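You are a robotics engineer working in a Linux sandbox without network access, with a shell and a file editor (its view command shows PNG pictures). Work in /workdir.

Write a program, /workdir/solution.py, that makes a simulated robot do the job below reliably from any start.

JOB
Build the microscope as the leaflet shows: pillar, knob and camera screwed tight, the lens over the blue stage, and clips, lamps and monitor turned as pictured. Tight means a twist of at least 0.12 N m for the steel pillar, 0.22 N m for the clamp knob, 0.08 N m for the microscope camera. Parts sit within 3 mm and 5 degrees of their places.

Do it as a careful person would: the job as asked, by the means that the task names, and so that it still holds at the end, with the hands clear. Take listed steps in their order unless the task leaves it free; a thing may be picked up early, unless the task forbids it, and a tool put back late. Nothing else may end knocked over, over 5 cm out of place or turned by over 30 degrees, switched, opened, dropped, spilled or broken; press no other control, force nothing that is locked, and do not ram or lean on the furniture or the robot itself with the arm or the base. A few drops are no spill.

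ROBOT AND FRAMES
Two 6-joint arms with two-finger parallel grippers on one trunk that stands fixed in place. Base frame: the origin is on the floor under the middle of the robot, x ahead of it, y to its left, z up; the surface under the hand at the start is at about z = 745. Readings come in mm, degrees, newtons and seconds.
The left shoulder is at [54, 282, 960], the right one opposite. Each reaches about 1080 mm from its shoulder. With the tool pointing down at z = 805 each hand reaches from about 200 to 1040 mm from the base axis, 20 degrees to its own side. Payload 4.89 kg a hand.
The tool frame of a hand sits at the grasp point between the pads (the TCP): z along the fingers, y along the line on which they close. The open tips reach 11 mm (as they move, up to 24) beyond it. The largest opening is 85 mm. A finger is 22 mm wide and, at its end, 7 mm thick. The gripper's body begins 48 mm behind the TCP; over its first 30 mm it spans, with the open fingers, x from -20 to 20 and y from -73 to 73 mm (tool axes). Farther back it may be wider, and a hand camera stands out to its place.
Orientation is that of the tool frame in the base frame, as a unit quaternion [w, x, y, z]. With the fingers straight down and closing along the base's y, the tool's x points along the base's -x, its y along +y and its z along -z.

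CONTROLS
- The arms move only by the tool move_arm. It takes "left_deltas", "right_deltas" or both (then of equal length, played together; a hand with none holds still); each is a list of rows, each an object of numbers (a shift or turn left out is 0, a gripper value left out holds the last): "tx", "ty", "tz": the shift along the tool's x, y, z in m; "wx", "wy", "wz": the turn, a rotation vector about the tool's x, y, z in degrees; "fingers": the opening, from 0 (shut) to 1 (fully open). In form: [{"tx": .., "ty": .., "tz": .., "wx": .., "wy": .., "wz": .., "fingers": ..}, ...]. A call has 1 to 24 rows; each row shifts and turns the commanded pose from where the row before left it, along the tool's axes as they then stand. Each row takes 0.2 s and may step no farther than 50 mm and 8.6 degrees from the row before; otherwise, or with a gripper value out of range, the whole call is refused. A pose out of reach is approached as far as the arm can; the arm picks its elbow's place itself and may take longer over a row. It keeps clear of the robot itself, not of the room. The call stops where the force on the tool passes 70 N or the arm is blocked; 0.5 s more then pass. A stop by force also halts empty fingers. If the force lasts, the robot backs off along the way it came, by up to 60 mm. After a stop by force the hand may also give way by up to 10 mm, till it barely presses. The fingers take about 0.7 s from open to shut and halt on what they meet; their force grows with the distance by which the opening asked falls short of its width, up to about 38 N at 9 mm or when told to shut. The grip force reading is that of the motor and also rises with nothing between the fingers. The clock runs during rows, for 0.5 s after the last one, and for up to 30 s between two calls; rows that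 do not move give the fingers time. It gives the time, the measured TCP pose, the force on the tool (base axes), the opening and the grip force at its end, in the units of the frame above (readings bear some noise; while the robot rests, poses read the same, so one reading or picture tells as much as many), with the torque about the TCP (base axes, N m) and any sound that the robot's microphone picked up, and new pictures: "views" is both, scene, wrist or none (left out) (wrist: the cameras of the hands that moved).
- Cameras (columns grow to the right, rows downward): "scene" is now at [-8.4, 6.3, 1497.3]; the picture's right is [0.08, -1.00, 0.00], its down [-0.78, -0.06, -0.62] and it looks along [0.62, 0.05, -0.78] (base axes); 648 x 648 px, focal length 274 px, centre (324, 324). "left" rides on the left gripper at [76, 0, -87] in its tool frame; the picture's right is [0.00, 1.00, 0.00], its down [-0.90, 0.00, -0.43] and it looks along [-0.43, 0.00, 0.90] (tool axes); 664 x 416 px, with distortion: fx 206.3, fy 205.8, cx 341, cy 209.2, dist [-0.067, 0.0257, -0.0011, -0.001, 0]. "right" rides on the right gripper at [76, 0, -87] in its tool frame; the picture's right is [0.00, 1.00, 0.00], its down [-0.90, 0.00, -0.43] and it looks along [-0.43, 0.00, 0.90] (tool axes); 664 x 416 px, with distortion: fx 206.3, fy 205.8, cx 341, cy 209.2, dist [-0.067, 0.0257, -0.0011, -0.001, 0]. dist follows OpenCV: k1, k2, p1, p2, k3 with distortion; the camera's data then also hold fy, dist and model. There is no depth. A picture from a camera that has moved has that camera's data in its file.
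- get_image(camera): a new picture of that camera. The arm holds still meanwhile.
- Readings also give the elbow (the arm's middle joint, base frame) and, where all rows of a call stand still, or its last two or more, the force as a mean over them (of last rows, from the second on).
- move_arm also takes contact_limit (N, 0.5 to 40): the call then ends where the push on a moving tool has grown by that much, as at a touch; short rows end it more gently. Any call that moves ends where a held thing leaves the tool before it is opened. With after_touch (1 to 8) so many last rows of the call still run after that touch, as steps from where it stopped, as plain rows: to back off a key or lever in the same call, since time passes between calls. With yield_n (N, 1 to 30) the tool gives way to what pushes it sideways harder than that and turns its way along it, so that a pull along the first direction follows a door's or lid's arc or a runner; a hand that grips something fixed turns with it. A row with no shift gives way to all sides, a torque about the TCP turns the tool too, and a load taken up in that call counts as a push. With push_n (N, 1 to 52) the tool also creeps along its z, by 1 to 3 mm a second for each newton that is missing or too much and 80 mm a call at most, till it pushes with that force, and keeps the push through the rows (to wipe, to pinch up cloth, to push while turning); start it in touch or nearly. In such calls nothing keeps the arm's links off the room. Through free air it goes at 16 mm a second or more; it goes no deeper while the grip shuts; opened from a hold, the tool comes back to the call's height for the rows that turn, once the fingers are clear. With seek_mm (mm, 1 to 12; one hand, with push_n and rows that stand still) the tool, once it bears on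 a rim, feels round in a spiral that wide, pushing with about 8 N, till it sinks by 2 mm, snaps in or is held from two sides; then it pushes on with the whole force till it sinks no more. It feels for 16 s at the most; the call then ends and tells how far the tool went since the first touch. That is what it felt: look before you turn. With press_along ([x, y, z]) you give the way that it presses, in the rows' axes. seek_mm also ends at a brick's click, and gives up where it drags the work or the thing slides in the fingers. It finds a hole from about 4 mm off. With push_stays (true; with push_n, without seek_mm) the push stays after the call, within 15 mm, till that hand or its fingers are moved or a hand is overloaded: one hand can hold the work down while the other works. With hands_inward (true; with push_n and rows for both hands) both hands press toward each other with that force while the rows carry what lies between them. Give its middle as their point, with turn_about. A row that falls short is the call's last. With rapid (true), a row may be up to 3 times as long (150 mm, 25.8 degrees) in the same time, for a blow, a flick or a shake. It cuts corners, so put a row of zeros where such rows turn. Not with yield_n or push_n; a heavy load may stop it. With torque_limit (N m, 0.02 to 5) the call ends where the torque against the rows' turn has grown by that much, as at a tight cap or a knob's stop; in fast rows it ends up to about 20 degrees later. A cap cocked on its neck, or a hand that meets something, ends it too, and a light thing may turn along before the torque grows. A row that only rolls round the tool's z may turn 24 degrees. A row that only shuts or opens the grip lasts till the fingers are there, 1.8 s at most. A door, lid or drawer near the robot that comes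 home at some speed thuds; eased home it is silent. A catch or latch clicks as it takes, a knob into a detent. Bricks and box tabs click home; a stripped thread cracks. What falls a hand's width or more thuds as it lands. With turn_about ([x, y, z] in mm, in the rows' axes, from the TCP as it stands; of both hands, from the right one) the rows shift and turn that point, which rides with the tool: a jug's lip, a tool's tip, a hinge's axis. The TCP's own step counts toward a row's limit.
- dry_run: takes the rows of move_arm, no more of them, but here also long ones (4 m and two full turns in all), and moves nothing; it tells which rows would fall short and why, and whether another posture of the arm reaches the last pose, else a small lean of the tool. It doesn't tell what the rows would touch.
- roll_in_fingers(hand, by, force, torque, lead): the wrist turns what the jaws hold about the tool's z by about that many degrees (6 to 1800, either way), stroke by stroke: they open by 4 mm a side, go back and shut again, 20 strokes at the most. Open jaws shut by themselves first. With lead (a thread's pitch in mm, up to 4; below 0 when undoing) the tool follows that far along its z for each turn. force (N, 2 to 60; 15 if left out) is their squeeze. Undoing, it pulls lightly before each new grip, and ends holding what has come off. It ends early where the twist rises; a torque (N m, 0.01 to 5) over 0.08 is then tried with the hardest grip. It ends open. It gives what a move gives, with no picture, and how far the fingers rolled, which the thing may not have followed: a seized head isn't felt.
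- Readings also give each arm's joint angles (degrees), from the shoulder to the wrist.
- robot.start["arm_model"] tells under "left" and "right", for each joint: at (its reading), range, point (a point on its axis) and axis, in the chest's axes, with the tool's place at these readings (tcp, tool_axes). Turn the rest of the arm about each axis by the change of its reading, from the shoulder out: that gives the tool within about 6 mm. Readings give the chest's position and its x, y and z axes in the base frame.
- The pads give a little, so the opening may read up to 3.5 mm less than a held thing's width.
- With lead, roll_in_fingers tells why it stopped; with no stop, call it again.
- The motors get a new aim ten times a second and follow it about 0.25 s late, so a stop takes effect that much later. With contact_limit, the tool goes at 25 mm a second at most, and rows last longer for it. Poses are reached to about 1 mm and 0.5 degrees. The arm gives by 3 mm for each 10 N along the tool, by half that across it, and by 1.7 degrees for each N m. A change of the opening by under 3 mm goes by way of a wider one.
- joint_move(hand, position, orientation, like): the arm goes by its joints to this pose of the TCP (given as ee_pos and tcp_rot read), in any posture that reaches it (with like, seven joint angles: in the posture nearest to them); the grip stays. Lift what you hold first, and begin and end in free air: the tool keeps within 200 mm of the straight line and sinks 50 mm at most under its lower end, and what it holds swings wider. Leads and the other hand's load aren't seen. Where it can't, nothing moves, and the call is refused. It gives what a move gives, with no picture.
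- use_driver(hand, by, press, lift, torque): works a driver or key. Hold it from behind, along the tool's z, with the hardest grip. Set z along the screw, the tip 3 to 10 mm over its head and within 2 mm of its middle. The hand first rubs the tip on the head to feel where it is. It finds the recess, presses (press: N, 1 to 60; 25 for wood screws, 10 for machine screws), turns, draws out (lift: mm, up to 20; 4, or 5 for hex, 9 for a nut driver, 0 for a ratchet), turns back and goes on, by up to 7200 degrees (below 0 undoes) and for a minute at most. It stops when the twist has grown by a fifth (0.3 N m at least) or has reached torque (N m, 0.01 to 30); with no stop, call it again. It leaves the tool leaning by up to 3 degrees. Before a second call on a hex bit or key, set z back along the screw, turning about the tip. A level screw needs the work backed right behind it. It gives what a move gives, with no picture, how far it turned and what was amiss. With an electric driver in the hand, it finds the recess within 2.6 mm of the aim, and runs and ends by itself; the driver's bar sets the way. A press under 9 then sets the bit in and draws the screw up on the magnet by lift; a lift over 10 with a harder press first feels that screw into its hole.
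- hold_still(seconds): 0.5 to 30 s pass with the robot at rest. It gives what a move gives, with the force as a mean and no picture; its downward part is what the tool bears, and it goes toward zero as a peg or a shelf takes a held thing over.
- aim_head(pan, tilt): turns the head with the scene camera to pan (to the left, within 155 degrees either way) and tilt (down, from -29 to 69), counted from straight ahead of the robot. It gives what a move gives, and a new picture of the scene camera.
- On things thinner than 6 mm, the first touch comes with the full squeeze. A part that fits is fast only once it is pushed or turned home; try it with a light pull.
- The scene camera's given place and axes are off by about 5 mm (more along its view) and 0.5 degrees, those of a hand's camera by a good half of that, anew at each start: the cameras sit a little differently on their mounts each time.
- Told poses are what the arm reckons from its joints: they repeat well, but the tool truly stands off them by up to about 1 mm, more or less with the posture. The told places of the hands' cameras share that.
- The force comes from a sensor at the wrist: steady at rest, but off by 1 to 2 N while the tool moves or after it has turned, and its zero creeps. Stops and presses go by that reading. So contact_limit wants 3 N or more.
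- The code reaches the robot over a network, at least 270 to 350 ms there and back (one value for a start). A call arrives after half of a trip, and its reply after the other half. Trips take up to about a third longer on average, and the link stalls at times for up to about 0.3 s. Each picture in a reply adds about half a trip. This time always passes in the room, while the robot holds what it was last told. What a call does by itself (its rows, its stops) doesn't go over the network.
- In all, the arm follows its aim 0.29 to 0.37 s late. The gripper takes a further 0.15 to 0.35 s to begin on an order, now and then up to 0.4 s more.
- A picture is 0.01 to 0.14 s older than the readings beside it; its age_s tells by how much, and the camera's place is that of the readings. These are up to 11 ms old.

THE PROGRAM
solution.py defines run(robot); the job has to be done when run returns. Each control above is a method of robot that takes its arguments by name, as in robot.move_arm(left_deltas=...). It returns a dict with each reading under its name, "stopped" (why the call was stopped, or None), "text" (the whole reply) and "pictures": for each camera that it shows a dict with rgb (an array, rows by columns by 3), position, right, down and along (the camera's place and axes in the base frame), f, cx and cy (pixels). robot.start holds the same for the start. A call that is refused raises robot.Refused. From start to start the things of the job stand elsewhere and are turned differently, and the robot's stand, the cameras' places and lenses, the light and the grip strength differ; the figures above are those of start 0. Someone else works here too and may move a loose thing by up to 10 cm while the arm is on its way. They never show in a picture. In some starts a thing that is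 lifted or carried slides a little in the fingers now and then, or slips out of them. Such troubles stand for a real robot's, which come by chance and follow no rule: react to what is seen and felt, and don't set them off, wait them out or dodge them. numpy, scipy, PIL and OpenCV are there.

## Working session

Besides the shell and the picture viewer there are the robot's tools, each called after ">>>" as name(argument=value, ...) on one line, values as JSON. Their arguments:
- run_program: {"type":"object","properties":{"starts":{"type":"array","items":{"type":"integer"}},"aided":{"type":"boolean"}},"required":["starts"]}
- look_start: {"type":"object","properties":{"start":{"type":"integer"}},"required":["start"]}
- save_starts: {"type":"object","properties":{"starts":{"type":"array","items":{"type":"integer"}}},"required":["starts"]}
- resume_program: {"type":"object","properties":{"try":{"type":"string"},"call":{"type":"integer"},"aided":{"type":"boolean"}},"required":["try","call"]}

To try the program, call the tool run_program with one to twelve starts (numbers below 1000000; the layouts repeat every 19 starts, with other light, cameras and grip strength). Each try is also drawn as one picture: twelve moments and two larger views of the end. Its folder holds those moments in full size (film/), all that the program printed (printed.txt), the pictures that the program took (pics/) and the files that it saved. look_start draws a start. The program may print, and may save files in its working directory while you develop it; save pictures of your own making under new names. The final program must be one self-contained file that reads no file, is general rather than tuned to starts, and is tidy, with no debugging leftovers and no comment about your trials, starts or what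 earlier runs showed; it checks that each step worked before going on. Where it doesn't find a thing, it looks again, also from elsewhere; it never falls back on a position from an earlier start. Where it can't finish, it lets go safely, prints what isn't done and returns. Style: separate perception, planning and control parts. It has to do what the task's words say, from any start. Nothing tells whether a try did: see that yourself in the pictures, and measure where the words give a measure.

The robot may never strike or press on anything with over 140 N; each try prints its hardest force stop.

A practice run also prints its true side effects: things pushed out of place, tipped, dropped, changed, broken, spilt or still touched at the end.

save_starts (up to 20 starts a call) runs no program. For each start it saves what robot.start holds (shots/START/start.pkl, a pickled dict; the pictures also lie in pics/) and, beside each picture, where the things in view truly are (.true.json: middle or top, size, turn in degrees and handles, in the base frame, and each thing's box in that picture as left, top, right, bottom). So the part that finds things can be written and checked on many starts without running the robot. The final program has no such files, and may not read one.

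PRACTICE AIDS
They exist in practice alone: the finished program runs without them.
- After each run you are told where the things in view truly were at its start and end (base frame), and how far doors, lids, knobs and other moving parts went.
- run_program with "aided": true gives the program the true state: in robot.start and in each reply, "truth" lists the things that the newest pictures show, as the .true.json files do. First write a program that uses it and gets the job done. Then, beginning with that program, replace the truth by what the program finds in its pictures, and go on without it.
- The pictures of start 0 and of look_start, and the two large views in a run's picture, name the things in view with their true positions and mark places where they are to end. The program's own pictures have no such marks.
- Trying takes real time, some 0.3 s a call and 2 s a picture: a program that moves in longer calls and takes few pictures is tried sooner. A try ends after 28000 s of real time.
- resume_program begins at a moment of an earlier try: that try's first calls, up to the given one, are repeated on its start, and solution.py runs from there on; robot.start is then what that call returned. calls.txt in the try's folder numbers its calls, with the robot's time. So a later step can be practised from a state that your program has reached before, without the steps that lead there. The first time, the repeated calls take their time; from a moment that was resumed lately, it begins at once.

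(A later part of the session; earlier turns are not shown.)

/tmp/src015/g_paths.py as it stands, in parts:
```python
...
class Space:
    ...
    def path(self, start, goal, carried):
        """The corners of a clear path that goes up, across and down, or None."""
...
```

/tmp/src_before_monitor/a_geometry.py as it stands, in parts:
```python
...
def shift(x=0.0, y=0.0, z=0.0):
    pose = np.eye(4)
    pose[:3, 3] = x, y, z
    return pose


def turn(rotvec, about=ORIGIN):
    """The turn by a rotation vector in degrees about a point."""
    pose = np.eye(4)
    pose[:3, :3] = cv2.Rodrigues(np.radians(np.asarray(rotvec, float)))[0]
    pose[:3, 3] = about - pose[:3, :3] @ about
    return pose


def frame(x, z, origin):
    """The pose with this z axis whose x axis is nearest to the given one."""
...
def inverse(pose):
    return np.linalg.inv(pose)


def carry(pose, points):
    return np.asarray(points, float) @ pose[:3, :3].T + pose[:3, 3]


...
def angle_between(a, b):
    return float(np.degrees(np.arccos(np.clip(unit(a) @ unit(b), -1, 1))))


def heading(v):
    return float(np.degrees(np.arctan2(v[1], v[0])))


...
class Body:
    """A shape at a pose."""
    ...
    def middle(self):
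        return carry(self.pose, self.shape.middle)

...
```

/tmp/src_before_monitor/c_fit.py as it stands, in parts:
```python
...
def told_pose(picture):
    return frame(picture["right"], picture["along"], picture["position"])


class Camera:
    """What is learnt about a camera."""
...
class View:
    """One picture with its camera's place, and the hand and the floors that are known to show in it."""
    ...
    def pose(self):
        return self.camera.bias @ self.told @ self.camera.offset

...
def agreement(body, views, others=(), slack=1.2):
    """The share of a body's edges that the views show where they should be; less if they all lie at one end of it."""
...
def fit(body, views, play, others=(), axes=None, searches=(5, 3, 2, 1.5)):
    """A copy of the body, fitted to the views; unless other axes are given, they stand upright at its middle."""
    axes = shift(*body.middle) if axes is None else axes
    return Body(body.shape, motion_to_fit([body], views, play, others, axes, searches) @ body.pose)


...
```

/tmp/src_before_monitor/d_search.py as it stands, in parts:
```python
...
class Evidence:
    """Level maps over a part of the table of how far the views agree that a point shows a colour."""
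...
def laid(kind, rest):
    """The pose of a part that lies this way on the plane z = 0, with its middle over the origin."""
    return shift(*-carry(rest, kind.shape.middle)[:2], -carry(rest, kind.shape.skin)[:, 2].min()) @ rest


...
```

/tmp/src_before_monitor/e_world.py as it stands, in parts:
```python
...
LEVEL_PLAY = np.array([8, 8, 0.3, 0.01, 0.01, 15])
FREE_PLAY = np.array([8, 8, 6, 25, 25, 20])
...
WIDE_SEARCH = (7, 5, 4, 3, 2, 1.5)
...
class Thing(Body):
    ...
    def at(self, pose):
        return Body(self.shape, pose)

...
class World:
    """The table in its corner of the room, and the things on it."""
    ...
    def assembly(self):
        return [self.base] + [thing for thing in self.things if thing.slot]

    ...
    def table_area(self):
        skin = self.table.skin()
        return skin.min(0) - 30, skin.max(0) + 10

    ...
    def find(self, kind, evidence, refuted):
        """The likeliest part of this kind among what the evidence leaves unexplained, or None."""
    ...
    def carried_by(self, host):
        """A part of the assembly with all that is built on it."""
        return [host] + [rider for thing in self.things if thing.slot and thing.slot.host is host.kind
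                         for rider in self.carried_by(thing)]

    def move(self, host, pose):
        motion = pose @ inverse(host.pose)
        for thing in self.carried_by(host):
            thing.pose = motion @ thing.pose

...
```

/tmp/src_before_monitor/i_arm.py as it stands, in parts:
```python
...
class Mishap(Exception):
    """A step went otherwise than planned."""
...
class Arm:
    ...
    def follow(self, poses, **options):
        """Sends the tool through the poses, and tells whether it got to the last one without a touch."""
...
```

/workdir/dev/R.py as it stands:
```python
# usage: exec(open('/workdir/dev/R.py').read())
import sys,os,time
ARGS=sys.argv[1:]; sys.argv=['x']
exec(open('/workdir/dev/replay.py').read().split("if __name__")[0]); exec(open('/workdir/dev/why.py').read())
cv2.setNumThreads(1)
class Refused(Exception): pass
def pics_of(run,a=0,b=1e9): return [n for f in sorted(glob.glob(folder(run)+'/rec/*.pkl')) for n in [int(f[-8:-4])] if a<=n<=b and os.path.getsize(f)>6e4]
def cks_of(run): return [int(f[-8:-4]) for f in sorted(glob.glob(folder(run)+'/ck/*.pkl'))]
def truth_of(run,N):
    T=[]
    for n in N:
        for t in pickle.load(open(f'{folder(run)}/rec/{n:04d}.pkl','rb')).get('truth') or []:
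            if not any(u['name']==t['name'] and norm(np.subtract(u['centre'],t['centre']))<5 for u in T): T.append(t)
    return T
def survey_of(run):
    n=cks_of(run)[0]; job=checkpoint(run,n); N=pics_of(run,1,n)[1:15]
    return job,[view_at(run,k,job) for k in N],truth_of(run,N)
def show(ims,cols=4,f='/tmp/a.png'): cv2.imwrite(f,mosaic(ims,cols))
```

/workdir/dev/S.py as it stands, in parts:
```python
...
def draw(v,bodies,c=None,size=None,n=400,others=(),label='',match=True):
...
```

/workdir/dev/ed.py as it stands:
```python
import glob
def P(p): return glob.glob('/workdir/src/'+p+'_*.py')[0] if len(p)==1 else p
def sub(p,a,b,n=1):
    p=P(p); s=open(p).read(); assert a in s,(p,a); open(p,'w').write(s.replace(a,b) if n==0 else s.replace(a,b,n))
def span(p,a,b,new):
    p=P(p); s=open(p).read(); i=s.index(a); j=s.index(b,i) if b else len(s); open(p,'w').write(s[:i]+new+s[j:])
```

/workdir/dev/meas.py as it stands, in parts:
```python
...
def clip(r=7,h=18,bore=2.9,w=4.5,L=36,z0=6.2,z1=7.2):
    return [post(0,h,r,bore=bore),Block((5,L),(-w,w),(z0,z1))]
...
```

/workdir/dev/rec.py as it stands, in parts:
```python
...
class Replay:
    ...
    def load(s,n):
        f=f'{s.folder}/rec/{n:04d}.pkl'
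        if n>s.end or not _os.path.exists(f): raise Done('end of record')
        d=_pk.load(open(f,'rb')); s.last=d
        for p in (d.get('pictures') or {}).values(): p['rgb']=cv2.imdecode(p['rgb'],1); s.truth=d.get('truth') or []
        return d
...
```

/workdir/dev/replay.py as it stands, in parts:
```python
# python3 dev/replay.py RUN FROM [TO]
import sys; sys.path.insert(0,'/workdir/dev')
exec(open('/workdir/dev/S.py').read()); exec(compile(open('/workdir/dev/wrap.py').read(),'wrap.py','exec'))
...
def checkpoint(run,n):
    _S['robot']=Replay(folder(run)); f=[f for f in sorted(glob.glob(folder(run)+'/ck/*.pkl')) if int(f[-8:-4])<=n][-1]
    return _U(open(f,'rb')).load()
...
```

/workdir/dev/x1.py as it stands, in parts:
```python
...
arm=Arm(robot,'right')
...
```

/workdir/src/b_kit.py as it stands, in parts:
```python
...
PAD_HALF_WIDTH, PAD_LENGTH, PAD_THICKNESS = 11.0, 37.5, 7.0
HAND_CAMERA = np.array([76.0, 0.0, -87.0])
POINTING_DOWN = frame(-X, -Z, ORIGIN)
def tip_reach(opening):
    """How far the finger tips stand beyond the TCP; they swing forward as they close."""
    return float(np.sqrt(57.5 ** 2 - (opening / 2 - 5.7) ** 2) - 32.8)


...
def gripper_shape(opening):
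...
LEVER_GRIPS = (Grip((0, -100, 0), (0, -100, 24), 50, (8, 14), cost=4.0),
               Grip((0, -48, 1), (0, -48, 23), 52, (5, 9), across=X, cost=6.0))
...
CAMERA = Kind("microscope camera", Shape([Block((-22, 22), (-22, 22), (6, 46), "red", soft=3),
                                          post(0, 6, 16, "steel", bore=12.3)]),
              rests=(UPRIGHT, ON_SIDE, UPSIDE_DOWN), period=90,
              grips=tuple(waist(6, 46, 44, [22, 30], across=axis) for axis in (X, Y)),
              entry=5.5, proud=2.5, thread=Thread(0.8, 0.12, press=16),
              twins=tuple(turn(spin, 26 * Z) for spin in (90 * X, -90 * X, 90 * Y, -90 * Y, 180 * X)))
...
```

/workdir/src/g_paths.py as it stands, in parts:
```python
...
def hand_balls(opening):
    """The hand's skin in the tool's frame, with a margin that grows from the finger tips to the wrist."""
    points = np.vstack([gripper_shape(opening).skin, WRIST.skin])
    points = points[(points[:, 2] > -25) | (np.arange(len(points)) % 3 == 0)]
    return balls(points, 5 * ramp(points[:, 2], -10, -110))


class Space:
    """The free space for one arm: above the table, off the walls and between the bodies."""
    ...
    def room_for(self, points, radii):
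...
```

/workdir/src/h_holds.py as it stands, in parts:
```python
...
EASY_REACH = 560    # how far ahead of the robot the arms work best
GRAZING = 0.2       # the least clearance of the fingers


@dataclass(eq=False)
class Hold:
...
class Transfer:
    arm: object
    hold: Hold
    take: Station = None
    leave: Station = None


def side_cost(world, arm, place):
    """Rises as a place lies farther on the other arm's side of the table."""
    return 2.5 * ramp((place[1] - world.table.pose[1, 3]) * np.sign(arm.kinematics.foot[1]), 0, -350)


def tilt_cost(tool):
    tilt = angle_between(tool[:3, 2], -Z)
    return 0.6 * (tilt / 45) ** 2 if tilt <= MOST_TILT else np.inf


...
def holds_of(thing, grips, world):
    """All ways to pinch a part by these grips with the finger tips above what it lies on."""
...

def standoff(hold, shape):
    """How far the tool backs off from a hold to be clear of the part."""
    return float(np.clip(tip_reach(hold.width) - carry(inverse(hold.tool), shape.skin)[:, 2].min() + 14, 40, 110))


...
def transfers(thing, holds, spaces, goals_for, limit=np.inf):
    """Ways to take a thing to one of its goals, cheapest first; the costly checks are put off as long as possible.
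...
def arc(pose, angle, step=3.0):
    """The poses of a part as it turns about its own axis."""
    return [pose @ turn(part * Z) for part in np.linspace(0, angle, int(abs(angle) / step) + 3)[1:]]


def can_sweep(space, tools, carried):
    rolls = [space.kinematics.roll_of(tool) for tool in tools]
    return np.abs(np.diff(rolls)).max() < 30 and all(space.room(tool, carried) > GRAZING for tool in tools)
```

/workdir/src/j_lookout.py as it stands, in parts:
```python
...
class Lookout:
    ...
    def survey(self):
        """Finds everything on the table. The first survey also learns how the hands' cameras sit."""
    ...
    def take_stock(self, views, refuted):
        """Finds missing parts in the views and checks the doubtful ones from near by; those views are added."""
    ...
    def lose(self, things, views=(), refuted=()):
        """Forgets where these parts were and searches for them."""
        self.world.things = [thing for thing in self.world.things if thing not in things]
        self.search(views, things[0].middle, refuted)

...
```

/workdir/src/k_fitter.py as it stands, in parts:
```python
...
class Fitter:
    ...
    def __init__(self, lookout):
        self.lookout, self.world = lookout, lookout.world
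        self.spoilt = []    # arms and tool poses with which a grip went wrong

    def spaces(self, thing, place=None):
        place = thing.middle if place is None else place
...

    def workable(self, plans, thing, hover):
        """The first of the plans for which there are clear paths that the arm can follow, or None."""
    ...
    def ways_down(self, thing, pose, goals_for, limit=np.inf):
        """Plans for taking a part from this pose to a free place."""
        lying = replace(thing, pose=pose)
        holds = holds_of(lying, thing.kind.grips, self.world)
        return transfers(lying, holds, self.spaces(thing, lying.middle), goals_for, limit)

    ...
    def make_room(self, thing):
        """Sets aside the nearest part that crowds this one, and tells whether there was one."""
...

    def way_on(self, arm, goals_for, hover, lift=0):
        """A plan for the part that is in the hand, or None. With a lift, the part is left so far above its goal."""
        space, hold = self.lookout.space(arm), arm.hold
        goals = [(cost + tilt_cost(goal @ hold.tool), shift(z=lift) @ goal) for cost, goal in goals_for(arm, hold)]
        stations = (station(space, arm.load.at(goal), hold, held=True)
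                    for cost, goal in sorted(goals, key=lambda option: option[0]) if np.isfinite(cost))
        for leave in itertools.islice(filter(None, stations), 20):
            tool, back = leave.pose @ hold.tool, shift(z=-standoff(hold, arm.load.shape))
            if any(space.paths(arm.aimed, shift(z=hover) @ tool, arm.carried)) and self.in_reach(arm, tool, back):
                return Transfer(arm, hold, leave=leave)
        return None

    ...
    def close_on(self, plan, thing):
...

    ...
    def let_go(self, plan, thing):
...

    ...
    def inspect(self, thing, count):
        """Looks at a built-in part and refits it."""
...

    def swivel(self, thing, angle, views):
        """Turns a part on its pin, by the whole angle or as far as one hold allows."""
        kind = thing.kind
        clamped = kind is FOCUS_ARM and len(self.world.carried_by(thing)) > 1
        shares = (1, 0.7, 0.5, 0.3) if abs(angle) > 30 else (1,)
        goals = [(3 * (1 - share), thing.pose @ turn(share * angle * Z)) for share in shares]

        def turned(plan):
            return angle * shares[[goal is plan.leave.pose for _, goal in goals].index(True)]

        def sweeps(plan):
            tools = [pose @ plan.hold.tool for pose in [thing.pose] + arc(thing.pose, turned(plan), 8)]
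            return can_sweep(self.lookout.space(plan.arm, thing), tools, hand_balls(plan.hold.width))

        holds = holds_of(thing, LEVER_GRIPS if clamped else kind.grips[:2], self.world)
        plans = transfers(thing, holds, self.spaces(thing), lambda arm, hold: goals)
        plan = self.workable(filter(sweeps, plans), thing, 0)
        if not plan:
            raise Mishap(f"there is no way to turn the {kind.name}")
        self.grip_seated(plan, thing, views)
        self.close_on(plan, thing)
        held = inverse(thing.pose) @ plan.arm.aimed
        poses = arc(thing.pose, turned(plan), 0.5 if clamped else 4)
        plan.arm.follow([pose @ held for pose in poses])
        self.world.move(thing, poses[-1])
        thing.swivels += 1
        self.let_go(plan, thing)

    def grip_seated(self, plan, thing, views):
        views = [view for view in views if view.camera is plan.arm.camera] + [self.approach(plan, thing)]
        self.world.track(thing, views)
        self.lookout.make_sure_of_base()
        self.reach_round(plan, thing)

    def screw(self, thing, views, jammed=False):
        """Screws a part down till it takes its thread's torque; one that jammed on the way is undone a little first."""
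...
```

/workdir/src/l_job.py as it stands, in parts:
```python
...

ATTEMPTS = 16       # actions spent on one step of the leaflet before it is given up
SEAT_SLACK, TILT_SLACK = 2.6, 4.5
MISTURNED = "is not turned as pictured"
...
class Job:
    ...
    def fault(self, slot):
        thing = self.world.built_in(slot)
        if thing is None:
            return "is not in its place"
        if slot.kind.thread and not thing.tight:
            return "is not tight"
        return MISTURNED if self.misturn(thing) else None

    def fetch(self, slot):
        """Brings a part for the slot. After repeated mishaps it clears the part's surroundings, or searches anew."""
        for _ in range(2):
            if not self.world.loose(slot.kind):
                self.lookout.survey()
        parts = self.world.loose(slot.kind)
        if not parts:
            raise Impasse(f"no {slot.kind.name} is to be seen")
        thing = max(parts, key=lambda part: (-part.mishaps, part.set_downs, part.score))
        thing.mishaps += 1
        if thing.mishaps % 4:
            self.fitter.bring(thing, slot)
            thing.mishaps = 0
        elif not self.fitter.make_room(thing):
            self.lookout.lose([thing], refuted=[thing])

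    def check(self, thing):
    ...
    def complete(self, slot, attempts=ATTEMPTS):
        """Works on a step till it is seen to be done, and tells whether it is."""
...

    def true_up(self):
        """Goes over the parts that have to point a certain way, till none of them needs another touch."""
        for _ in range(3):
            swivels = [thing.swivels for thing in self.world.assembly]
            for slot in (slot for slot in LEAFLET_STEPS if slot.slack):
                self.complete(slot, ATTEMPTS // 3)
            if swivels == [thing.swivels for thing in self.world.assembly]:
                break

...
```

```bash
cd /workdir && cp -r src keep/src_035 && cat > /tmp/ed1.py <<'EOF'
import sys; sys.path.insert(0,'/workdir/dev')
from ed import *
# planning
sub('h','''    take: Station = None
    leave: Station = None
''','''    take: Station = None
    leave: Station = None

    @property
    def angle(self):
        """By how much the part is turned about its own axis."""
        return heading((inverse(self.take.pose) @ self.leave.pose)[:2, 0])
''')
sub('h','''def standoff(hold, shape):''','''def corner_holds(thing):
    """Ways to pinch a thin disc between the corners of the pads, so that the hand need not be right above it."""
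    grip = thing.kind.grips[0]
    tools = [POINTING_DOWN @ turn(tilt * Y) @ shift(np.sign(tilt) * PAD_HALF_WIDTH, 0, -tip_reach(grip.width))
             for tilt in (-25, 25, -40, 40, -55, 55) if grip.length < THIN and thing.pose[2, 2] > 0.9]
    tools = [shift(z=0.4 * grip.length) @ turn(yaw * Z) @ tool for tool in tools for yaw in range(0, 360, 15)]
    return [Hold(tool, grip, 3.5 + tilt_cost(thing.pose @ tool)) for tool in tools]


def standoff(hold, shape):''')
sub('h','''GRAZING = 0.2       # the least clearance of the fingers
''','''GRAZING = 0.2       # the least clearance of the fingers
THIN = 7            # a part that is no higher counts as a disc
''')
sub('h','''def can_sweep(space, tools, carried):''','''def swings_away(world, thing):
    """Turns of built-in parts that give the hand more room above a loose one, the most helpful first."""
    space, options = Space(None, world.table, [other for other in world.things if other not in world.assembly]), []

    def skin(part, angle):
        return carry(part.pose @ turn(angle * Z), part.shape.skin)

    def room(points):
        return min(4, space.room_for(points, np.zeros(len(points))))

    def crowding(points):
        x, y, z = (points - thing.middle).T
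        return np.maximum(0, thing.shape.reach + 30 + 0.5 * z - np.hypot(x, y)).mean()

    for part, sense in itertools.product(world.assembly[1:], (-1, 1)):
        if part.slot.slack and not any(rider.tight for rider in world.carried_by(part)):
            gains = {0: 0.0}
            for angle in sense * np.arange(10, 180, 10):
                if room(skin(part, angle)) < room(part.skin()) - 1:
                    break
                gains[angle] = crowding(part.skin()) - crowding(skin(part, angle)) - abs(angle) / 150
            options.append((max(gains.values()), part, max(gains, key=gains.get)))
    return [(part, angle) for gain, part, angle in sorted(options, key=lambda option: -option[0]) if gain > 0.5]


def can_sweep(space, tools, carried):''')
# fitter
sub('k','''        self.spoilt = []    # arms and tool poses with which a grip went wrong
''','''        self.spoilt = []    # arms and tool poses with which a grip went wrong
        self.swung = []     # slots whose parts were turned out of the way
''')
sub('k','''        holds = holds_of(lying, thing.kind.grips, self.world)
''','''        holds = holds_of(lying, thing.kind.grips, self.world) + corner_holds(lying)
''')
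sub('k','''    def way_on(self, arm, goals_for, hover, lift=0):''','''    def swing_aside(self, thing):
        """Turns a built-in part away from over this one, and tells whether there was one."""
        for part, angle in swings_away(self.world, thing):
            if self.way_to_turn(part, angle):
                self.swung.append(part.slot)
                self.swivel(part, angle, self.inspect(part, 2))
                return True
        return False

    def way_on(self, arm, goals_for, hover, lift=0):''')
span('k','''    def swivel(self, thing, angle, views):''','''    def grip_seated(self''','''    def way_to_turn(self, thing, angle):
        """A plan for turning a part on its pin, by the whole angle or as far as one hold allows, or None."""
        shares = (1, 0.7, 0.5, 0.3) if abs(angle) > 30 else (1,)
        goals = [(3 * (1 - share), thing.pose @ turn(share * np.clip(angle, -179, 179) * Z)) for share in shares]

        def sweeps(plan):
            tools = [pose @ plan.hold.tool for pose in [thing.pose] + arc(thing.pose, plan.angle, 8)]
            return can_sweep(self.lookout.space(plan.arm, thing), tools, hand_balls(plan.hold.width))

        grips = LEVER_GRIPS if self.world.carried_by(thing)[1:] else thing.kind.grips[:2]
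        plans = transfers(thing, holds_of(thing, grips, self.world), self.spaces(thing), lambda arm, hold: goals)
        return self.workable(filter(sweeps, plans), thing, 0)

    def swivel(self, thing, angle, views):
        """Turns a part on its pin; slowly, if it is clamped."""
        plan, clamped = self.way_to_turn(thing, angle), any(rider.tight for rider in self.world.carried_by(thing))
        if not plan:
            raise Mishap(f"there is no way to turn the {thing.kind.name}")
        self.grip_seated(plan, thing, views)
        self.close_on(plan, thing)
        held = inverse(thing.pose) @ plan.arm.aimed
        poses = arc(thing.pose, plan.angle, 0.5 if clamped else 4)
        plan.arm.follow([pose @ held for pose in poses])
        self.world.move(thing, poses[-1])
        thing.swivels += 1
        self.let_go(plan, thing)

''')
# job
sub('l','''ATTEMPTS = 16       # actions spent on one step of the leaflet before it is given up
''','''ATTEMPTS = 40       # actions spent on one step of the leaflet before it is given up
RETOUCHES = 6       # and on turning a built-in part the right way again
''')
sub('l','''        elif not self.fitter.make_room(thing):
            self.lookout.lose([thing], refuted=[thing])
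''','''        elif self.fitter.make_room(thing) or self.fitter.swing_aside(thing):
            thing.mishaps -= 2
        else:
            self.lookout.lose([thing], refuted=[thing])
''')
sub('l','''            if slot.kind.thread and not thing.tight:
                self.fitter.screw(thing, views)
''','''            if self.fitter.swung:
                self.swing_back()
            elif slot.kind.thread and not thing.tight:
                self.fitter.screw(thing, views)
''')
sub('l','''    def true_up(self):''','''    def swing_back(self):
        """Turns back the parts that were turned out of the way, the last one first."""
        slots, self.fitter.swung = self.fitter.swung, []
        for slot in reversed(slots):
            self.complete(slot, RETOUCHES)

    def true_up(self):''')
sub('l','self.complete(slot, ATTEMPTS // 3)','self.complete(slot, RETOUCHES)')
EOF
python3 /tmp/ed1.py && cat build.py && cat dev/fake.py && cat dev/x1.py && sed -n 1,40p dev/replay.py | cut -c1-220; ls dev
```

```text
import glob,sys
s=''.join(open(f).read() for f in sorted(glob.glob('/workdir/src/*.py')))
if '--dev' in sys.argv: s+=open('/workdir/dev/wrap.py').read().replace("exec(open('/workdir/dev/hooks.py').read())",open('/workdir/dev/hooks.py').read())
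for a in sys.argv[1:]:
    if a.endswith('.py'): s+=open(a).read()
compile(s,'solution.py','exec'); open('/workdir/solution.py','w').write(s); print(s.count('\n'),'lines')
# pretends that every move works
out=[]
_say=lambda *a:0
def travel(a,corners,step=35):
    a.aim=a.told=inverse(a.camera.bias)@corners[-1]
    if a.load: a.load.pose=a.pose@inverse(a.hold.tool)
Arm.travel=travel
def setf(a,*o): a.opening=o[-1]
Arm.set_fingers=setf
def pinch(a,w): a.opening=w; return True
Arm.pinch=pinch; Arm.creep=lambda a,g,*x:travel(a,[g]) or True; Arm.follow=lambda a,p,**k:travel(a,p) or True; Arm.roll=lambda *a:True; Arm.can_reach=lambda *a:True
class FV:
    def __init__(s,a): s.eye=carry(a.pose,HAND_CAMERA); s.camera=a.camera
Arm.picture=lambda a,f:FV(a)
def ok(w,t,v): t.score=w.base.score=0.7
World.recognise=World.confirm=World.track=World.track_seated=ok; World.gone_from=lambda *a:[]
pose_in_hand=lambda l,g,v:l.pose
_hook(Fitter,'workable',lambda *a:time.process_time(),lambda m,p,f,pl,t,*a:out.append('-' if not p else '%s%d/%.1f'%(p.arm.side[0],round(p.hold.lean),p.hold.cost+p.take.cost+p.leave.cost)))
_hook(Fitter,'swivel',lambda f,t,a,*x:out.append('T%d'%a)); _hook(Fitter,'set_down',lambda f,p:out.append('DOWN%.0f'%angle_between(p.leave.pose[:3,2],Z)))
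_hook(Fitter,'make_room',lambda *a:out.append('ROOM'))
def print(*a): out.append('!'+a[0][8:30])
Lookout.lose=lambda *a,**k:out.append('LOSE')
Fitter.feel_in=staticmethod(lambda arm,kind,seated: travel(arm,[shift(z=2.5)@seated]) or 2.5)
_print(robot.start['stopped'], robot.start['right_ee_pos'], robot.start['right_opening'], robot.start['right_wrist_force'], 'thud' in robot.start['text'])
arm=Arm(robot,'right')
r=arm.send([{}],views='both')
_print(arm.pose[:3,2],[(t['name'],t['centre'],t['tilt']) for t in r['truth'] if t['name'].split()[-1] in('camera','lens','board')])
# python3 dev/replay.py RUN FROM [TO]
import sys; sys.path.insert(0,'/workdir/dev')
exec(open('/workdir/dev/S.py').read()); exec(compile(open('/workdir/dev/wrap.py').read(),'wrap.py','exec'))
from rec import Replay, Done
def folder(run): return sorted(glob.glob('/workdir/runs/'+(f'{int(run):03d}_*' if '_' not in str(run) else '%03d_start%s'%(int(run.split('_')[0]),run.split('_')[1]))))[0]
def checkpoint(run,n):
    _S['robot']=Replay(folder(run)); f=[f for f in sorted(glob.glob(folder(run)+'/ck/*.pkl')) if int(f[-8:-4])<=n][-1]
    return _U(open(f,'rb')).load()
def view_at(run,n,job):
    d=Replay(folder(run)).load(n); h=next(iter(d['pictures'])); v=mkview(d,h,{a.side:a.camera for a in job.lookout.arms}.get(h,job.lookout.head)); v.floors=job.world.floors; return v
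def replay(run,n,end=1e9):
    _S['robot']=r=Replay(folder(run),n,end)
    try: _resume(r,f'{folder(run)}/ck/{n:04d}.pkl') if n else _run(r)
    except Done as e: print(e)
if __name__=='__main__': replay(sys.argv[1],*map(int,sys.argv[2:]))
R.py
S.py
__pycache__
ba.py
bad.py
calls.py
data.py
dump_hand.py
e1.py
e2.py
e3.py
e4.py
e5.py
ed.py
exp.py
exstat.py
fake.py
find_all.sh
hooks.py
ld.py
lensoff.py
lib0.py
lint.py
lowstat.py
meas.py
mont.py
near.py
pl.py
plan_all.sh
reach.py
rec.py
replay.py
resume.txt
seatstat.py
summ.py
t_base.py
t_find.py
t_hand.py
t_plan.py
t_plan2.py
t_rests.py
t_seat.py
t_survey.py
t_swivel.py
t_trap.py
tb.py
tight.py
trap.py
vw.py
why.py
wrap.py
x1.py
xl.py
yaws.py
```

```bash
cd /workdir && sed -n 60,178p src/d_*.py; ls runs/035_start144/pics | grep png | awk -F_ '$1>=960 && $1<=1160' | tr '\n' ' '; cat runs/035_start144/pics/$(ls runs/035_start144/pics | grep json | sed -n 100p); sed -n 1,75p src/c_*.py
```

```text
    Steel mirrors its surroundings, so it is known only by standing out from the floor.
    """
    smooth, labels = cv2.GaussianBlur(view.rgb, (0, 0), 0.8), floor_labels(view)

    def tones(rgb):
        rgb = (rgb + np.float32(3)) / view.camera.table_colour.astype(np.float32)
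        red, green, blue = cv2.split(cv2.log(rgb))
        light = cv2.log(sum(cv2.split(rgb)) / 3)
        return light, blue - red - 0.15 * light, green - (red + blue) / 2

    light, cool, tint = tones(smooth)
    light_around, cool_around, _ = tones(background(smooth, labels))
    plain = ramp(np.abs(tint), 0.2, 0.1)
    black = ramp(light, -0.75, -1.1)
    grey = np.maximum(ramp(cool, -0.8, -0.62) * ramp(cool, -0.12, -0.28), black) * plain
    striking = np.where(labels, ramp(np.hypot(light - light_around, 2 * (cool - cool_around)), 0.12, 0.35), 0.5)
    wood = ramp(np.abs(cool + 0.9), 0.3, 0.17) * plain * (1 - black)
    bare_board = wood * np.isin(labels, [n for n, floor in enumerate(view.floors, 1) if floor.kind in HOLDERS])
    maps = dict(table=ramp(np.abs(cool), 0.3, 0.15), wood=wood,
                grey=grey, white=grey * ramp(light, -0.3, 0.15), dark=grey * ramp(light, 0.45, -0.1),
                steel=striking * plain * ramp(light, -1.3, -0.7) * ramp(cool, -0.05, -0.2) * (1 - 0.7 * bare_board),
                red=ramp(tint, -0.1, -0.25), brass=ramp(tint, 0.12, 0.25), blue=ramp(cool, 0.2, 0.38))
    return {name: (255 * match).astype(np.uint8) for name, match in maps.items()}


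def unexplained(view, known):
    """A mask of the pixels that should show a bare floor."""
    return cv2.erode(blank_out(np.uint8(255) * (floor_labels(view) > 0), view, known), np.ones((3, 3), np.uint8))


class Evidence:
    """Level maps over a part of the table of how far the views agree that a point shows a colour."""

    def __init__(self, views, low, high, cell, known=()):
        self.views, self.cell, self.low = views, cell, np.array(low[:2], float)
        self.coarse = level_grid(self.low + 3.5 * cell, np.add(high[:2], 8 * cell), 8 * cell, TABLE_HEIGHT)
        self.size = 8 * np.array(self.coarse.shape[:2])
        self.masks = [unexplained(view, known) for view in views]
        self.layers, self.pictures = {}, {}

    def layer(self, colour, height):
        height = 2 * self.cell * round(height / (2 * self.cell))
        if colour not in self.pictures:
            self.pictures[colour] = [cv2.merge([colours_of(view)[colour] & mask, mask])
                                     for view, mask in zip(self.views, self.masks)]
        if (colour, height) not in self.layers:
            points, total = self.coarse + height * Z, np.zeros((*self.size, 2), np.float32)
            for view, picture in zip(self.views, self.pictures[colour]):
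                near = np.minimum(300 / np.linalg.norm(points - view.eye, axis=-1), 1.3) ** 3
                weight = np.maximum(near, 0.2 / len(self.views) ** 2) * ((points - view.eye) @ view.pose[:3, 2] > 30)
                pixels, weight = (cv2.resize(m.astype(np.float32), self.size[::-1].tolist())
                                  for m in (view.project(points), np.dstack([weight, weight])))
                total += cv2.remap(picture, pixels, None, cv2.INTER_LINEAR) * weight
            self.layers[colour, height] = (255 * (total[..., 0] + 1.5) / (total[..., 1] + 6)).astype(np.uint8)
        return self.layers[colour, height]


def laid(kind, rest):
    """The pose of a part that lies this way on the plane z = 0, with its middle over the origin."""
    return shift(*-carry(rest, kind.shape.middle)[:2], -carry(rest, kind.shape.skin)[:, 2].min()) @ rest


def thinned(rows, count):
    return rows[np.linspace(0, len(rows), min(count, len(rows)), endpoint=False).astype(int)]


def template(kind, pose, margin):
    """Probes (colour, point, weight): points of the part that show a colour, and points beside it that don't."""
    above = carry(inverse(pose), [1, 2, 1e5])
    up, inside, beside = unit(above), [], []
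    for solid in (solid for solid in kind.shape.solids if solid.colour):
        shape = Shape([solid], margin)
        points, tangents = shape.outline(above)
        out = margin * unit(np.cross(tangents, up))
        points, out = np.vstack([points, points]), np.vstack([out, -out])
        free = ~shape.hides(points + out - 300 * up, above, margin / 2)
        free &= kind.shape.distance(points + out) > margin / 2
        chosen = thinned(np.flatnonzero(free), int(2.2 * np.sqrt(free.sum())) + 1)
        within = (points - 0.7 * out)[chosen]
        within += margin * unit(shape.middle - within) * (shape.distance(within) > -1)[:, None]
        inside += [(solid.colour, p) for p in within]
        beside += [(solid.colour, p) for p in (points + 1.3 * out)[chosen]]
        if isinstance(solid, Rod):
            inside += [(solid.colour, solid.a + t * (solid.b - solid.a)) for t in fractions(solid.length, 14, 0)]
    return [(colour, carry(pose, point), sign / len(probes))
            for sign, probes in ((1, inside), (-0.8, beside)) for colour, point in probes]


def candidates(kind, evidence, lifts, count):
    """Rough poses at which the colours fit the kind best, with their scores."""
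    cell, found = evidence.cell, []
    for rest in kind.rests:
        pose = laid(kind, rest)
        probes = template(kind, pose, 1.6 * cell)
        border = int(max(norm(point[:2]) for _, point, _ in probes) / cell) + 2
        period = kind.period if abs(rest[2, 2]) > 0.99 else 180 if kind.reversible else 360
        yaws = np.linspace(0, period, max(1, int(np.radians(period) * min(border, 24) / 2.5)), endpoint=False)
        best, choice = np.full(evidence.size, -1, np.float32), np.zeros(evidence.size, np.int16)
        options = list(itertools.product(lifts, yaws))
        padded = lru_cache(None)(lambda colour, z: np.pad(evidence.layer(colour, z), border, constant_values=64))
        for index, (lift, yaw) in enumerate(options):
            sums = np.zeros((2, *evidence.size), np.uint16)
            cells = np.round(carry(turn(yaw * Z), [point for _, point, _ in probes]) / cell).astype(int) + border
            for (colour, point, weight), (i, j, _) in zip(probes, cells):
                layer = padded(colour, 2 * cell * round((point[2] + lift) / (2 * cell)))
                sums[int(weight < 0)] += layer[i:i + evidence.size[0], j:j + evidence.size[1]]
            score = sums[0] * np.float32(probes[0][2] / 255) + sums[1] * np.float32(probes[-1][2] / 255)
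            choice[score > best] = index
            best = np.maximum(best, score)
        peaks = np.argwhere((best == cv2.dilate(best, np.ones((5, 5), np.uint8))) & (best > 0.12))
        for peak in peaks[np.argsort(-best[tuple(peaks.T)])[:count]]:
            lift, yaw = options[choice[tuple(peak)]]
            place = shift(*(evidence.low + peak * cell), TABLE_HEIGHT + lift)
            found.append((float(best[tuple(peak)]), place @ turn(yaw * Z) @ pose))
    found.sort(key=lambda candidate: -candidate[0])
    middles = np.array([carry(pose, kind.shape.middle) for _, pose in found])
    rivals = [(np.linalg.norm(middles[:i] - middles[i], axis=1) < kind.shape.reach).sum() for i in range(len(found))]
    return [candidate for candidate, better in zip(found, rivals) if better <= max(3, len(kind.rests))][:count]
1005_right.png 1008_right.png 1011_right.png 1014_right.png 1021_left.png 1025_left.png 1028_left.png 1031_left.png 1035_left.png 1039_left.png 1042_left.png 1046_left.png 1051_left.png 1055_left.png 1058_left.png 1061_left.png 1065_left.png 1069_left.png 1073_left.png 1076_left.png 1080_left.png 1084_left.png 1089_left.png 1093_left.png 1096_left.png 1100_left.png 1104_left.png 1107_left.png 1110_left.png 1113_left.png 1116_left.png 1119_left.png 1122_left.png 1126_left.png 1132_right.png 1136_right.png 1139_right.png 1143_right.png 1149_right.png 1158_right.png 1160_right.png 960_left.png 963_left.png 969_right.png 972_right.png 975_right.png 978_right.png 983_left.png 987_left.png 990_left.png 993_left.png 996_left.png 999_left.png {"position": [481.6, -140.9, 934.0], "right": [-0.9613, 0.2754, 0.0028], "down": [0.2497, 0.8672, 0.4307], "along": [0.1163, 0.4148, -0.9025], "f": 206.3, "cx": 341.0, "cy": 209.2, "fy": 205.8, "dist": [-0.067, 0.0257, -0.0011, -0.001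, 0], "model": "radial", "age_s": 0.037}

# ======================================================================================
# Perception: pictures and fitting shapes to their edges
# ======================================================================================

def told_pose(picture):
    return frame(picture["right"], picture["along"], picture["position"])


class Camera:
    """What is learnt about a camera."""

    def __init__(self):
        self.offset = np.eye(4)     # how it sits on its mount
        self.bias = np.eye(4)       # the shift that brings its arm's readings into the frame common to both arms
        self.table_colour = None


class View:
    """One picture with its camera's place, and the hand and the floors that are known to show in it."""

    def __init__(self, picture, camera, hand=None, floors=()):
        self.camera, self.told_hand, self.floors = camera, hand, floors
        self.load = None
        self.rgb = picture["rgb"]
        self.told = told_pose(picture)
        self.focal = np.array([picture["f"], picture.get("fy", picture["f"])])
        self.centre = np.array([picture["cx"], picture["cy"]]) - 0.5
        self.distortion = np.array(picture.get("dist", np.zeros(5)), float)

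    @property
    def pose(self):
        return self.camera.bias @ self.told @ self.camera.offset

    @property
    def hand(self):
        return self.told_hand and Body(self.told_hand.shape, self.camera.bias @ self.told_hand.pose)

    @property
    def foreground(self):
        return [body for body in (self.hand, self.load) if body]

    @property
    def eye(self):
        return self.pose[:3, 3]

    def project(self, points):
        local = carry(inverse(self.pose), points)
        depth = np.maximum(local[..., 2], 1e-3)
        x, y = np.clip(local[..., 0] / depth, -3, 3), np.clip(local[..., 1] / depth, -3, 3)
        k1, k2, p1, p2, k3 = self.distortion
        r2 = x * x + y * y
        radial = 1 + r2 * (k1 + r2 * (k2 + r2 * k3))
        bent = np.stack([x * radial + 2 * p1 * x * y + p2 * (r2 + 2 * x * x),
                         y * radial + p1 * (r2 + 2 * y * y) + 2 * p2 * x * y], -1)
        return bent * self.focal + self.centre

    def frames(self, pixels, border=4):
        return ((pixels > border) & (pixels < np.array(self.rgb.shape[1::-1]) - 1 - border)).all(-1)

    def sees(self, points, others=()):
        """Whether the points are in the picture with neither the hand nor another body before them."""
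        seen = self.frames(self.project(points))
        for other, margin in [(body, 1.2) for body in self.foreground] + [(body, -0.3) for body in others]:
            seen[seen] = ~other.hides(points[seen], self.eye, margin)
        return seen


def sample(image, pixels, mode=cv2.INTER_LINEAR):
    return cv2.remap(image, pixels.astype(np.float32), None, mode, borderMode=cv2.BORDER_REPLICATE)


@lru_cache(maxsize=16)
def slopes_of(view):
```

```bash
cd /workdir && export OMP_NUM_THREADS=1 && cat dev/why.py | cut -c1-200 | head -30; grep -n "def mosaic\|def draw\|def overlay\|def crop" dev/*.py; ls runs/035_start144/pics | grep png | head -18 | tr '\n' ' '; sed -n 1,12p runs/035_start144/calls.txt | cut -c1-200
```

```text
from collections import Counter
def why(space,part,hold):
    tool, shut = part.pose @ hold.tool, hand_balls(hold.width)
    if not np.isfinite(tilt_cost(tool)): return 'tilt'
    if part.distance(carry(tool, shut[:, :3])).min() < -1.2: return 'self'
    L=space.kinematics.links(tool)
    if abs(space.kinematics.roll_of(tool)) > 160: return 'roll'
    if L is None: return 'ik'
    for nm,(P,R) in dict(links=(L[:,:3],L[:,3]),hand=(carry(tool,shut[:,:3]),shut[:,3])).items():
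        if space.room_for(P,R)<GRAZING:
            if Space(space.kinematics,space.table,[]).room_for(P,R)<GRAZING: return nm+(' table' if (P[:,2]-R).min()<746 else ' wall')
            return nm+' '+min(((b.distance(P)-R).min(),getattr(getattr(b,'kind',None),'name','hand')) for b,_,_ in space.boxes)[1]
    return 'ok' if station(space,part,hold) else 'open'
def explain(job,thing,slot=None,every=False):
    W=job.world; k=thing.kind
    holds=holds_of(thing,k.grips,W) if every else fitting_holds(thing,W); sp=job.fitter.spaces(thing)
    print(k.name,thing.middle,'z',thing.pose[:3,2],'x',thing.pose[:3,0],len(holds),'holds; base',W.base.pose[:3,3],round(heading(W.base.pose[:3,0])),'table',W.table.pose[:3,3])
    for arm in sp:
        R=[why(sp[arm][0],thing,h) for h in holds]
        print(' ',arm.side,dict(Counter(R)))
        good=[h for h,r in zip(holds,R) if r=='ok']
        print('   good',[(round(h.lean),h.width,round(h.cost,1)) for h in sorted(good,key=lambda h:h.cost)][:8])
        if slot:
            g=seat_goals(W,thing,slot); print('   seat',dict(Counter(why(sp[arm][0],thing.at(p),h) for h in good for c,p in g(arm,h))))
    if slot:
        for i,p in zip(range(4),transfers(thing,holds,sp,g)): print('   ',_plan(p),round(heading((inverse(W.seat(slot))@p.leave.pose)[:3,0])))
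dev/S.py:18:def draw(v,bodies,c=None,size=None,n=400,others=(),label='',match=True):
000_left.png 000_right.png 000_scene.png 004_scene.png 007_right.png 012_right.png 016_right.png 020_right.png 025_right.png 029_right.png 033_right.png 042_left.png 046_left.png 050_left.png 054_left.png 059_left.png 064_left.png 068_left.png 1 3.8 s move_arm
2 6.7 s move_arm
3 8.2 s aim_head
4 9.0 s dry_run
5 12.6 s move_arm
6 13.9 s move_arm
7 14.5 s dry_run
8 18.9 s move_arm
9 20.1 s move_arm
10 20.6 s dry_run
11 25.2 s move_arm
12 26.4 s move_arm
```

```bash
cd /workdir && export OMP_NUM_THREADS=1 && cat > dev/plain.py <<'EOF'
# rebuilds the first survey of a plain run from its saved pictures
import json,glob,types
def _picture(f):
    d=json.load(open(f[:-4]+'.json')); d['rgb']=cv2.imread(f)[...,::-1].copy(); return d
_CAM=frame(Y,(-np.sin(np.radians(25.5)),0,np.cos(np.radians(25.5))),HAND_CAMERA)
def plain_files(fold): return sorted(glob.glob(fold+'/pics/*.png'),key=lambda f:int(f.split('/')[-1].split('_')[0]))
def plain_view(L,f,opening=85):
    p=_picture(f); arm=[a for a in L.arms if a.side in f.split('/')[-1]][0]
    return View(p,arm.camera,Body(gripper_shape(opening),told_pose(p)@inverse(_CAM)),L.world.floors)
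def plain_survey(L,fold):
    F=plain_files(fold); L.world=World(View(_picture(fold+'/pics/000_scene.png'),L.head)); it=iter(F[4:])
    L.overview=lambda:View(_picture(F[3]),L.head); L.look_down=lambda *a:plain_view(L,next(it)); L.search=lambda v:L.world.take_stock(v)
    L.survey(); del L.overview,L.look_down,L.search
EOF
cat > /tmp/t1.py <<'EOF'
exec(open('/workdir/dev/R.py').read()); exec(open('/workdir/dev/plain.py').read())
_say=lambda *a:0
job=checkpoint('25_116',cks_of('25_116')[0]); L=job.lookout
for a in L.arms: a.camera=Camera()
fold='/workdir/runs/035_start144'; plain_survey(L,fold); W=L.world
W.things=[t for t in W.things if not t.kind.grips]
V=[plain_view(L,f'{fold}/pics/{n}_right.png',52) for n in (1132,1136,1139,1143,1149,1158)]
ev=Evidence(V[:4],*W.table_area(),2.5,[Body(t.shape.fittings,t.pose) if t in W.floors else t for t in W.things])
th=W.find(CAMERA,ev,[]); _print(th.middle,th.score,th.pose[2,:3])
best=[]
for a in (30,40,45,50,55,60):
  for yaw in range(0,360,20):
    p=shift(*th.middle[:2],755)@turn(yaw*Z)@laid(CAMERA,turn(a*X))
    b=fit(fit(th.at(p),V,LEVEL_PLAY,searches=WIDE_SEARCH),V,FREE_PLAY,searches=WIDE_SEARCH); best.append((agreement(b,V),a,b))
best.sort(key=lambda x:-x[0])
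for s,a,b in best[:8]: _print(round(s,2),a,round(angle_between(b.pose[:3,2],Z),1),b.pose[2,:3].round(2),b.middle.round(1),b.skin()[:,2].min())
show([draw(v,[best[0][2]]) for v in V],3)
import pickle
V2=[plain_view(L,f,52) for f in plain_files(fold) if 940<=int(f.split('/')[-1].split('_')[0])<=1000]
_print([f.split('/')[-1] for f in plain_files(fold) if 900<=int(f.split('/')[-1].split('_')[0])<=1000])
EOF
python3 /tmp/t1.py
```

```text
[ 551.5 -263.8  778. ] 0.2713036940781868 [0. 0. 1.]
0.72 60 45.5 [0.  0.7 0.7] [ 554.4 -263.7  781.6] 753.9721101253156
0.72 60 45.5 [0.  0.7 0.7] [ 554.4 -263.7  781.6] 753.9715726754822
0.72 50 45.5 [0.  0.7 0.7] [ 554.4 -263.7  781.6] 753.9704415076002
0.72 50 45.5 [0.  0.7 0.7] [ 554.4 -263.7  781.6] 753.9704210252163
0.72 55 45.5 [0.  0.7 0.7] [ 554.4 -263.7  781.6] 753.9707251773318
0.72 45 45.5 [0.  0.7 0.7] [ 554.4 -263.7  781.6] 753.9698341922754
0.72 45 45.5 [0.  0.7 0.7] [ 554.4 -263.7  781.6] 753.9697748375115
0.72 40 45.5 [0.  0.7 0.7] [ 554.4 -263.7  781.6] 753.9699557248421
['902_right.png', '906_right.png', '911_right.png', '914_right.png', '917_right.png', '920_right.png', '923_right.png', '927_right.png', '933_left.png', '936_left.png', '939_left.png', '942_left.png', '945_left.png', '949_left.png', '954_left.png', '957_left.png', '960_left.png', '963_left.png', '969_right.png', '972_right.png', '975_right.png', '978_right.png', '983_left.png', '987_left.png', '990_left.png', '993_left.png', '996_left.png', '999_left.png']
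```

View /tmp/a.png

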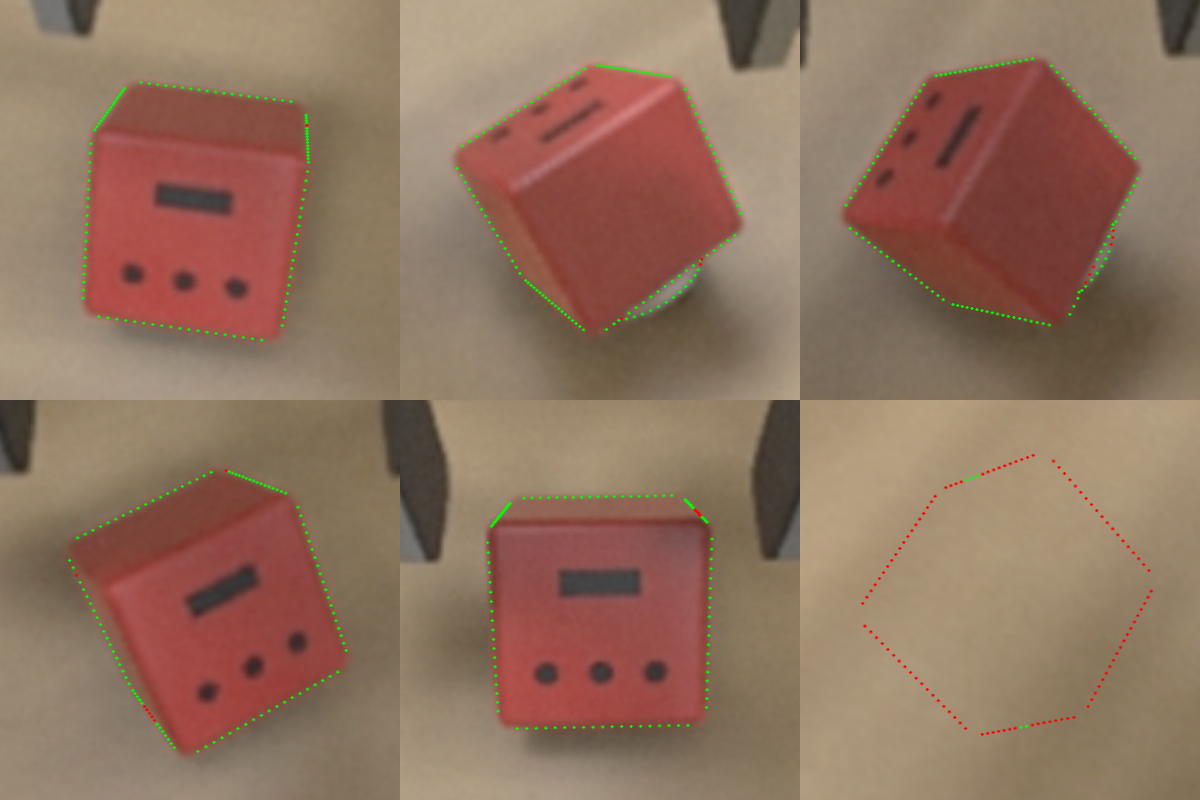

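```bash
cd /workdir && export OMP_NUM_THREADS=1 && grep -c "corner_holds" src/*.py | grep -v ":0"; cat dev/t_rests.py | cut -c1-200 | head -20; sed -n '/^class Solid/,/^class Body/p' src/a_*.py | head -190
```

```text
src/h_holds.py:1
src/k_fitter.py:1
exec(open('/workdir/dev/R.py').read()); exec(open('/workdir/dev/fake.py').read())
run,seed=ARGS[0],int(ARGS[1]); rng=np.random.default_rng(seed); ATTEMPTS=7
done=set()
for c in cks_of(run)[1:]:
    job=checkpoint(run,c); slot=list(work_order())[job._n-1]; kind=slot.kind
    if job.world.built_in(slot) or kind in done or ARGS[2:] and kind.name.split()[-1] not in ARGS[2:]: continue
    done.add(kind)
    for i,rest in enumerate(kind.rests):
        job=checkpoint(run,c); w=job.world; th=w.loose(kind)[0]; th.score=0.99; out.clear(); t0=time.time()
        for _ in range(999):
            p=shift(*(w.base.middle[:2]+rng.uniform(-1,1,2)*(180,330)),TABLE_HEIGHT)@turn(rng.uniform(0,360)*Z)@laid(kind,rest)
            th.pose=w.laid_flat(kind,p)
            if all(o.distance(th.skin()).min()>-0.3 and th.distance(o.skin()).min()>-0.3 for o in w.things if o is not th) and np.ptp(w.floor_heights(th.skin()))<1: break
        at=th.middle; r=False
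        try:
            for _ in range(7): r=r or job.advance(slot)
        except Mishap as e: out.append(str(e)); _P(open(f'/tmp/bad_{kind.name.split()[-1]}{i}_{seed}.pkl','wb')).dump((job,th,slot))
        _print('ok ' if r else 'BAD',kind.name,i,at.round(),' '.join(out),'%.0fs'%(time.time()-t0),flush=True)
```

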